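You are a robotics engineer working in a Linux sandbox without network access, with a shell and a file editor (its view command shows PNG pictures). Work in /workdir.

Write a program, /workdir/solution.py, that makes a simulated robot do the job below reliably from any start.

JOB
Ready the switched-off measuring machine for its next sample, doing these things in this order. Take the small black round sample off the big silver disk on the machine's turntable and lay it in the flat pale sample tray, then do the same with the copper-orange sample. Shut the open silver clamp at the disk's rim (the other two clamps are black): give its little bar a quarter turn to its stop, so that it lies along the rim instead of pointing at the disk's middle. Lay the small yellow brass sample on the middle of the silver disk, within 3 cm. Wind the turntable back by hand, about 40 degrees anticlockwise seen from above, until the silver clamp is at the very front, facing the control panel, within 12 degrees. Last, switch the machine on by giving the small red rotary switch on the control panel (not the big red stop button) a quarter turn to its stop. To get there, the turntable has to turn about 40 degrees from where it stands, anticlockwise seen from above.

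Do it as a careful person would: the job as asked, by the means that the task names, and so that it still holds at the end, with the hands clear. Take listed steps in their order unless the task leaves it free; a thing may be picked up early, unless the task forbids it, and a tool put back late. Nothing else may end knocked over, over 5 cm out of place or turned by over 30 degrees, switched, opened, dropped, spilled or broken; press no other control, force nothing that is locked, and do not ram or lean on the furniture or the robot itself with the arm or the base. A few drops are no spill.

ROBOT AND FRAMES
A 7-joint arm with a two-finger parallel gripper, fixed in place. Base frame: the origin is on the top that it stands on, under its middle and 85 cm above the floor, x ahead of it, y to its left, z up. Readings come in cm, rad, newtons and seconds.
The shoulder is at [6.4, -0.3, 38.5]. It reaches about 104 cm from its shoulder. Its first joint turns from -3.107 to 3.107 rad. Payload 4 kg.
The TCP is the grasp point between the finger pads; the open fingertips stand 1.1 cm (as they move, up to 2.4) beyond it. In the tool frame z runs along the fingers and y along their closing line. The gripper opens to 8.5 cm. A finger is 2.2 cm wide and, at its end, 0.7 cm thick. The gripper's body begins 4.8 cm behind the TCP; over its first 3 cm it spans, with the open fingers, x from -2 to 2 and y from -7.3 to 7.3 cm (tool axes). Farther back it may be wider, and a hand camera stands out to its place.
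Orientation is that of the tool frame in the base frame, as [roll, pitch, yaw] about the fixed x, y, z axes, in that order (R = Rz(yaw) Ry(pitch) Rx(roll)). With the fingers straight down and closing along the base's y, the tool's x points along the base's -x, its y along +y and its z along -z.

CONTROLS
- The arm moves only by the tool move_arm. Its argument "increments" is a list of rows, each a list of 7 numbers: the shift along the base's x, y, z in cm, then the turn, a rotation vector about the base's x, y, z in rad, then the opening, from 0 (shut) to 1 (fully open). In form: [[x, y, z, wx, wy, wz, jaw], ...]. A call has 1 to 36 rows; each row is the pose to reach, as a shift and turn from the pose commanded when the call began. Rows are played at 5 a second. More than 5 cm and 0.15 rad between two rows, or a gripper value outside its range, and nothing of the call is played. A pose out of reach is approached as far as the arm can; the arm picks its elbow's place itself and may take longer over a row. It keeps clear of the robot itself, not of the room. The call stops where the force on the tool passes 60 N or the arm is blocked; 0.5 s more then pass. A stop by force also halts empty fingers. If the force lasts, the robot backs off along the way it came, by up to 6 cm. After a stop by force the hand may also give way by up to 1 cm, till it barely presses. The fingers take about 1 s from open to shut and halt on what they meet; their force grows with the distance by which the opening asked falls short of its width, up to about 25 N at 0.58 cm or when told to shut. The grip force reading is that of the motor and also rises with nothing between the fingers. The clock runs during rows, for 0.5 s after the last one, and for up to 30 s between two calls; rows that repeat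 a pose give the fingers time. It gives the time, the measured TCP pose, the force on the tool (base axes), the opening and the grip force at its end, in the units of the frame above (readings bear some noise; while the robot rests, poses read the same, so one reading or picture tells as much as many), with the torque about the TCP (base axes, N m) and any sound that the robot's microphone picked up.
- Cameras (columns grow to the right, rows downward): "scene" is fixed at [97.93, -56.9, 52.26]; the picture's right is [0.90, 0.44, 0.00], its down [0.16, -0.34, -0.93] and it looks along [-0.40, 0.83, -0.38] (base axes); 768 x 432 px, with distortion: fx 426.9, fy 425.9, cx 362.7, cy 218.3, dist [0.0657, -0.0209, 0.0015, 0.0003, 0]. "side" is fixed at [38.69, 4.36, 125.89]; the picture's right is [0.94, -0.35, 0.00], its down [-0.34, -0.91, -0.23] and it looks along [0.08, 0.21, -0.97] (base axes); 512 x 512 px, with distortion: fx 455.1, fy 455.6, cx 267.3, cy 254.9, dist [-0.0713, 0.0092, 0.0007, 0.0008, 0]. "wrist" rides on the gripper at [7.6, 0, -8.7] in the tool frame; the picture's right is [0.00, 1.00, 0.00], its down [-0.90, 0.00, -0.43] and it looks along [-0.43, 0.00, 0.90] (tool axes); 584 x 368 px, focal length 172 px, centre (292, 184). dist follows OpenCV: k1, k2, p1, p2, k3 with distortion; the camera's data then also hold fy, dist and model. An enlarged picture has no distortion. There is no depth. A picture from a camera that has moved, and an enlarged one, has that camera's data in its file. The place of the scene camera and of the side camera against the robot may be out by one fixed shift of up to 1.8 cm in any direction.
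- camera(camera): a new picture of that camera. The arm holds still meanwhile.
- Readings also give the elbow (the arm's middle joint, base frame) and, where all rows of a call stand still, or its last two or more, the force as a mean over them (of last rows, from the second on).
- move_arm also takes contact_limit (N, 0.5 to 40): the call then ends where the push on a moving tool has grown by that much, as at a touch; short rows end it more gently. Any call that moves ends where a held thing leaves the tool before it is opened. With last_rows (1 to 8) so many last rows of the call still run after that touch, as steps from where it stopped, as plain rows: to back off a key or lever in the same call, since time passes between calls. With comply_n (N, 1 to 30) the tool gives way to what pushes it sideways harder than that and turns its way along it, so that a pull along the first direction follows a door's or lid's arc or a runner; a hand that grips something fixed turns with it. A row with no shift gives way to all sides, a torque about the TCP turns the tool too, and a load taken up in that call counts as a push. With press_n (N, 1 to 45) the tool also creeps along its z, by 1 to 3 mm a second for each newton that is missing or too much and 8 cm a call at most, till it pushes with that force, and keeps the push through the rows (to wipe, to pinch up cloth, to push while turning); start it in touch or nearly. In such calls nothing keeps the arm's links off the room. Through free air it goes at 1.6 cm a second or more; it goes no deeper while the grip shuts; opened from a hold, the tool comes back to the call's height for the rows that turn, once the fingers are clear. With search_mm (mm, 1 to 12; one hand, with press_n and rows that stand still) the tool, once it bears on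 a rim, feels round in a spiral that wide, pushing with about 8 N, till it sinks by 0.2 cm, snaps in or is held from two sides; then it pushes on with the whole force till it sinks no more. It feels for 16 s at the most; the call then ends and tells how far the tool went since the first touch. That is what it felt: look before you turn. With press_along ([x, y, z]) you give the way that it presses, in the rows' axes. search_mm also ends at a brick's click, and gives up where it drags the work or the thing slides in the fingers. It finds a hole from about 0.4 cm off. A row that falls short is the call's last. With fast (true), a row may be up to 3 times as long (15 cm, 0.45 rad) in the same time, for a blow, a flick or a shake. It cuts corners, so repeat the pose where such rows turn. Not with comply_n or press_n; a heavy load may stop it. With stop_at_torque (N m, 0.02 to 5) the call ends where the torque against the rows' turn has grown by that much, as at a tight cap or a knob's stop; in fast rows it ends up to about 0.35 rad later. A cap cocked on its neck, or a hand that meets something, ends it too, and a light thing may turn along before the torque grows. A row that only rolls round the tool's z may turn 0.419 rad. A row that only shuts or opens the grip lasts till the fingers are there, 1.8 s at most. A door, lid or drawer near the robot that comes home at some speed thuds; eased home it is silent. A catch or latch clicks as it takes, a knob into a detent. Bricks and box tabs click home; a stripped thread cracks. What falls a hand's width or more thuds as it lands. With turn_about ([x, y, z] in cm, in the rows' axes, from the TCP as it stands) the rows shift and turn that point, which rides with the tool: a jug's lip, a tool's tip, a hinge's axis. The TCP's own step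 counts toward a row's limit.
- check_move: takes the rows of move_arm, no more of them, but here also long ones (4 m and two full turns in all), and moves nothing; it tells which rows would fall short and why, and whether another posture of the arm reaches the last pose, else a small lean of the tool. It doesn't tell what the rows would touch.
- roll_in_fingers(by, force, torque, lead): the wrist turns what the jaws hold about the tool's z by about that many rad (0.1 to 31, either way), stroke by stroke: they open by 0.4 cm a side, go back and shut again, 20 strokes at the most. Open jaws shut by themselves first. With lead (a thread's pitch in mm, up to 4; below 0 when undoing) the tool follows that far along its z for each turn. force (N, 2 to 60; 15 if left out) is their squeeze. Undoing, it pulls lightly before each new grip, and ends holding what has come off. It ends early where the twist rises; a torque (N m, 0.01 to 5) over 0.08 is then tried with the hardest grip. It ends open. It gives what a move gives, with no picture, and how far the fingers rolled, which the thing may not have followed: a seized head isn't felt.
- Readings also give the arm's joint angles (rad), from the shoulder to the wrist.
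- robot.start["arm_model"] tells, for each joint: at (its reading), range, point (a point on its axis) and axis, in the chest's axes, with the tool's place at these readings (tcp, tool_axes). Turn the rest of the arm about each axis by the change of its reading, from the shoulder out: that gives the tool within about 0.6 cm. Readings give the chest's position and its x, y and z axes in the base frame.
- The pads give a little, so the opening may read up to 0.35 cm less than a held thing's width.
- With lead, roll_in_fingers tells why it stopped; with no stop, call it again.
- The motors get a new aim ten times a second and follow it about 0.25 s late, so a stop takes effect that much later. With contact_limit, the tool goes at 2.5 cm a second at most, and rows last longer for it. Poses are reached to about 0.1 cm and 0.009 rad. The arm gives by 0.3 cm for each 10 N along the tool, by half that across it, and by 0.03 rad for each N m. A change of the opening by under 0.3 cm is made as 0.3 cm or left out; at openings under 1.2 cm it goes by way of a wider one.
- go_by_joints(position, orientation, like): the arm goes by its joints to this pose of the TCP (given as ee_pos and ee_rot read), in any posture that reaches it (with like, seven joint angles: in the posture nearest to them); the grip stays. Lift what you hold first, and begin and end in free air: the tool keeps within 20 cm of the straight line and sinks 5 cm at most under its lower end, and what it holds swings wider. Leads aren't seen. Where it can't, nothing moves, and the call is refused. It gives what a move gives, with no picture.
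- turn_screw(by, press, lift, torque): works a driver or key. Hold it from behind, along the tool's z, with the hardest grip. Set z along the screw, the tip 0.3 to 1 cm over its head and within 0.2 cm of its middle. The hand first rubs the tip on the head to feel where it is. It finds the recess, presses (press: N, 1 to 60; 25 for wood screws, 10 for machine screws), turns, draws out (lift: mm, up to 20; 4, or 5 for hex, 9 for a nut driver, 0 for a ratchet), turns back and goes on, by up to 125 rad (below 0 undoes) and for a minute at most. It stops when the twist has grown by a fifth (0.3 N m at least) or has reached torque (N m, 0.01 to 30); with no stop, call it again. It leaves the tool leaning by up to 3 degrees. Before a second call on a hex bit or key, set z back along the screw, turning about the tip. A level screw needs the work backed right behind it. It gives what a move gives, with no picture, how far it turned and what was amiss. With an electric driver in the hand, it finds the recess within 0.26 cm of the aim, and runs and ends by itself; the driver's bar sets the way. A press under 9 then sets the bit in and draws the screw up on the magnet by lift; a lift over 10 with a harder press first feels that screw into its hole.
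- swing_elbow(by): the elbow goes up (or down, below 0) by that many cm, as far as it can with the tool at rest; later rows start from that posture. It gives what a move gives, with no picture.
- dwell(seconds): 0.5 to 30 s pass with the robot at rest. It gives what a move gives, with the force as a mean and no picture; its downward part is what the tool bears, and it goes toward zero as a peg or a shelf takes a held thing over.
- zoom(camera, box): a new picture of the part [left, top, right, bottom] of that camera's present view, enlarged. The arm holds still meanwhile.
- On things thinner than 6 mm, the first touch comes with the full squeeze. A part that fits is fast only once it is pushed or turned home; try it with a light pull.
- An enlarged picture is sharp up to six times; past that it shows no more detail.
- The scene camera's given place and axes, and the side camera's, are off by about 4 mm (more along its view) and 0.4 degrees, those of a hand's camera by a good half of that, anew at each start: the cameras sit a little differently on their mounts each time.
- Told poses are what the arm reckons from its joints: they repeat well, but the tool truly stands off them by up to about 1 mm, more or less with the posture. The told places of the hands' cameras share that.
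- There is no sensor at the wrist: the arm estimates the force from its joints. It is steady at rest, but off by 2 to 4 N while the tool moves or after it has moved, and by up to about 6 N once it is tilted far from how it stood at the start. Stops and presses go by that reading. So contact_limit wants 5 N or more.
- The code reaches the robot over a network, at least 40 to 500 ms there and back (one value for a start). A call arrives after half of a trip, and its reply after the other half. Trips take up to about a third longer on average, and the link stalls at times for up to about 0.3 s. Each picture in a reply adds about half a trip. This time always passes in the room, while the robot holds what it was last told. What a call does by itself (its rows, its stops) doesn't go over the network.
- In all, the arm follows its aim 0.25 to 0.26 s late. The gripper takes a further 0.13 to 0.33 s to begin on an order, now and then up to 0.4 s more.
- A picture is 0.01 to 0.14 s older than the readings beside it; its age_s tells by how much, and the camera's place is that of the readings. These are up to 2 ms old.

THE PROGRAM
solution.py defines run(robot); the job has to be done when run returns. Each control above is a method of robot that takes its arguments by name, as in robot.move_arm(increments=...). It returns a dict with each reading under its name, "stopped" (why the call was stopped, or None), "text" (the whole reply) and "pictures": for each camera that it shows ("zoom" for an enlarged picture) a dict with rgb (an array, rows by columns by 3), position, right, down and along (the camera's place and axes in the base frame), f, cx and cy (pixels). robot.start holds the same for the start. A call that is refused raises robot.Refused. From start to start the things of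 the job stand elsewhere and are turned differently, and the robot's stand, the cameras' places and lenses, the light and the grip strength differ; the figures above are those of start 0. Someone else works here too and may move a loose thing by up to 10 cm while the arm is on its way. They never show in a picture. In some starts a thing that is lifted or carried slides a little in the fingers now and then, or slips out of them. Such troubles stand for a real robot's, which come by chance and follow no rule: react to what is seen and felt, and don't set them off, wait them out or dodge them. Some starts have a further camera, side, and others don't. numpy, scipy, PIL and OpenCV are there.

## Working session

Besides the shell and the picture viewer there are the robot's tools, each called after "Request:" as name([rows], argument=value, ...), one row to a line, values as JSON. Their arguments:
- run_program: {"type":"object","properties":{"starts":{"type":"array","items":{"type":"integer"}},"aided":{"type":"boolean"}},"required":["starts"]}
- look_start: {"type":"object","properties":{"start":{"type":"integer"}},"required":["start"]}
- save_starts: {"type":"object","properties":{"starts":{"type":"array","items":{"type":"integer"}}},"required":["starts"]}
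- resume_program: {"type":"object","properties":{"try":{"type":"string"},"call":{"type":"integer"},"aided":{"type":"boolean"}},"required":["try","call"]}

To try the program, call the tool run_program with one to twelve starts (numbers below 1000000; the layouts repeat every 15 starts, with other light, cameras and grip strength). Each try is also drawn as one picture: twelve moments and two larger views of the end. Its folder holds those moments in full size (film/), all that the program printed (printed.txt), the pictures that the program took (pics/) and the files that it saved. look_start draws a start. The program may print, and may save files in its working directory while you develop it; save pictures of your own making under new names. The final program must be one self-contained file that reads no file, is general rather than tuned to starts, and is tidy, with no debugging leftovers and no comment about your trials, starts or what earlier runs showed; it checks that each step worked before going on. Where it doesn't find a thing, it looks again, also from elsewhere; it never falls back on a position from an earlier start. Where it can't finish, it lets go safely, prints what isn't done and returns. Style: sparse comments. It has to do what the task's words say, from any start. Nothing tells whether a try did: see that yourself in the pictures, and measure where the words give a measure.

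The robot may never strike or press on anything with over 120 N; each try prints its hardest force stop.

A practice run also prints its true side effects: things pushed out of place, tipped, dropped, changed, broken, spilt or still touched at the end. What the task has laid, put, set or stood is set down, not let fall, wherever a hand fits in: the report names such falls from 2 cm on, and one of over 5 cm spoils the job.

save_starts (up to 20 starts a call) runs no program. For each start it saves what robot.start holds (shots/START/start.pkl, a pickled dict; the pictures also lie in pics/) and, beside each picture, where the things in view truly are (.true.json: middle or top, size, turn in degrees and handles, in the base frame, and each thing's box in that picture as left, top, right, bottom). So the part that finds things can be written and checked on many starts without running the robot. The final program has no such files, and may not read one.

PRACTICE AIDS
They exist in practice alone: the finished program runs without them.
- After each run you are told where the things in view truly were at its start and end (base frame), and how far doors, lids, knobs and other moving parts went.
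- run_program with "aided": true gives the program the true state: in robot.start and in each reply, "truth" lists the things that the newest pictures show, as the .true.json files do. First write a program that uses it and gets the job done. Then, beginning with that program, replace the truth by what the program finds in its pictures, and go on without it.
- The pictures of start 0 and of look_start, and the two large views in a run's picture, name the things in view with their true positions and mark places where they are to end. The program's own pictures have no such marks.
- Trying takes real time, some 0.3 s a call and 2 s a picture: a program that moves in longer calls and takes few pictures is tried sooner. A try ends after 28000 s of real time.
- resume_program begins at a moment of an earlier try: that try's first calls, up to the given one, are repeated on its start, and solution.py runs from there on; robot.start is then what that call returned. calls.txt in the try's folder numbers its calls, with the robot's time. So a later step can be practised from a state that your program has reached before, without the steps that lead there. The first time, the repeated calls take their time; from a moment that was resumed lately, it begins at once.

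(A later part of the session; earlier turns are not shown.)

View /tmp/three.png

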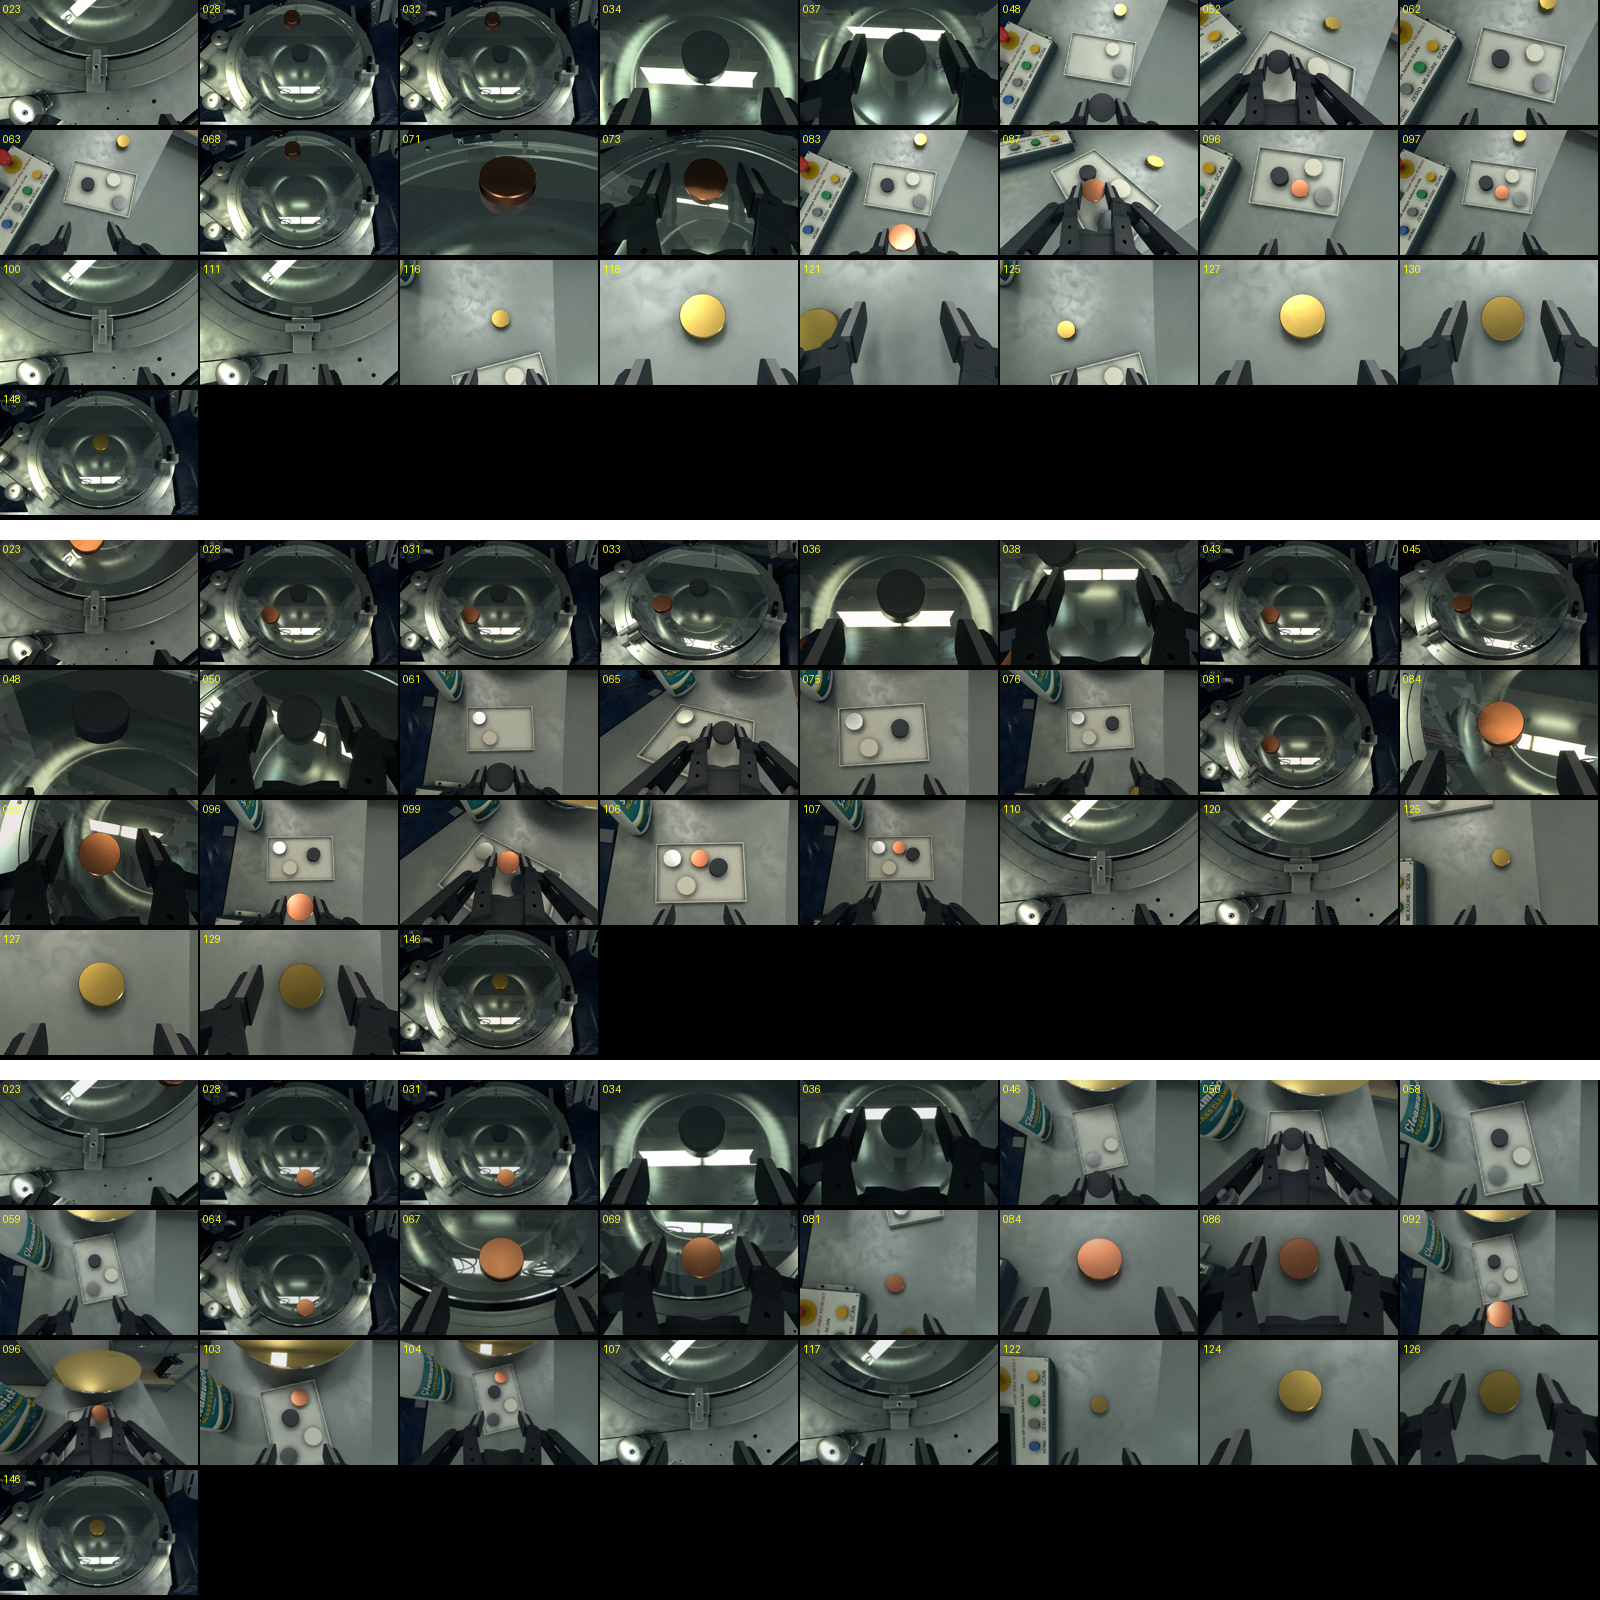

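View /workdir/runs/041_start515/film.png

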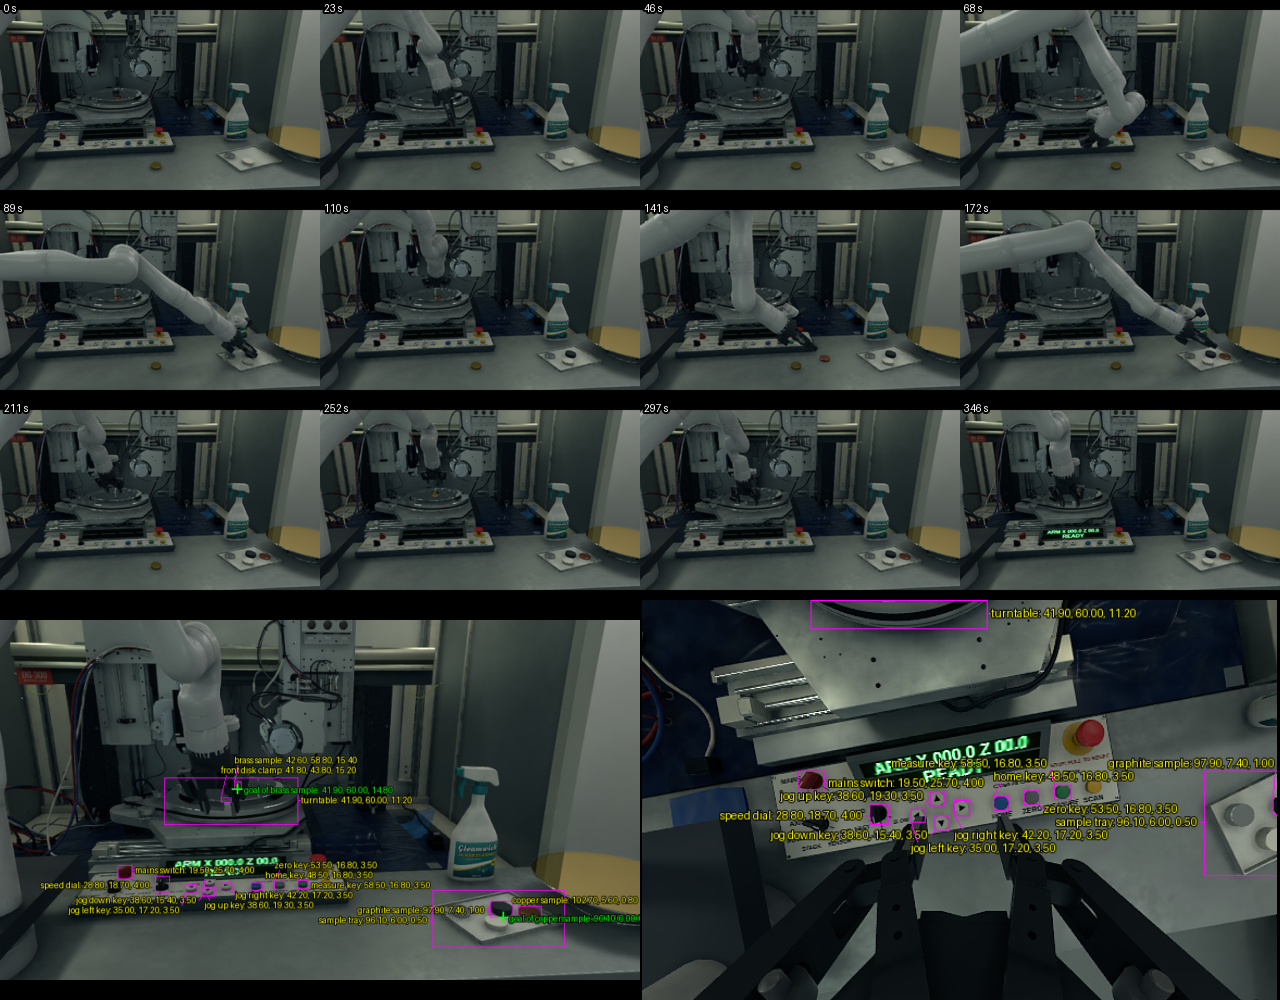

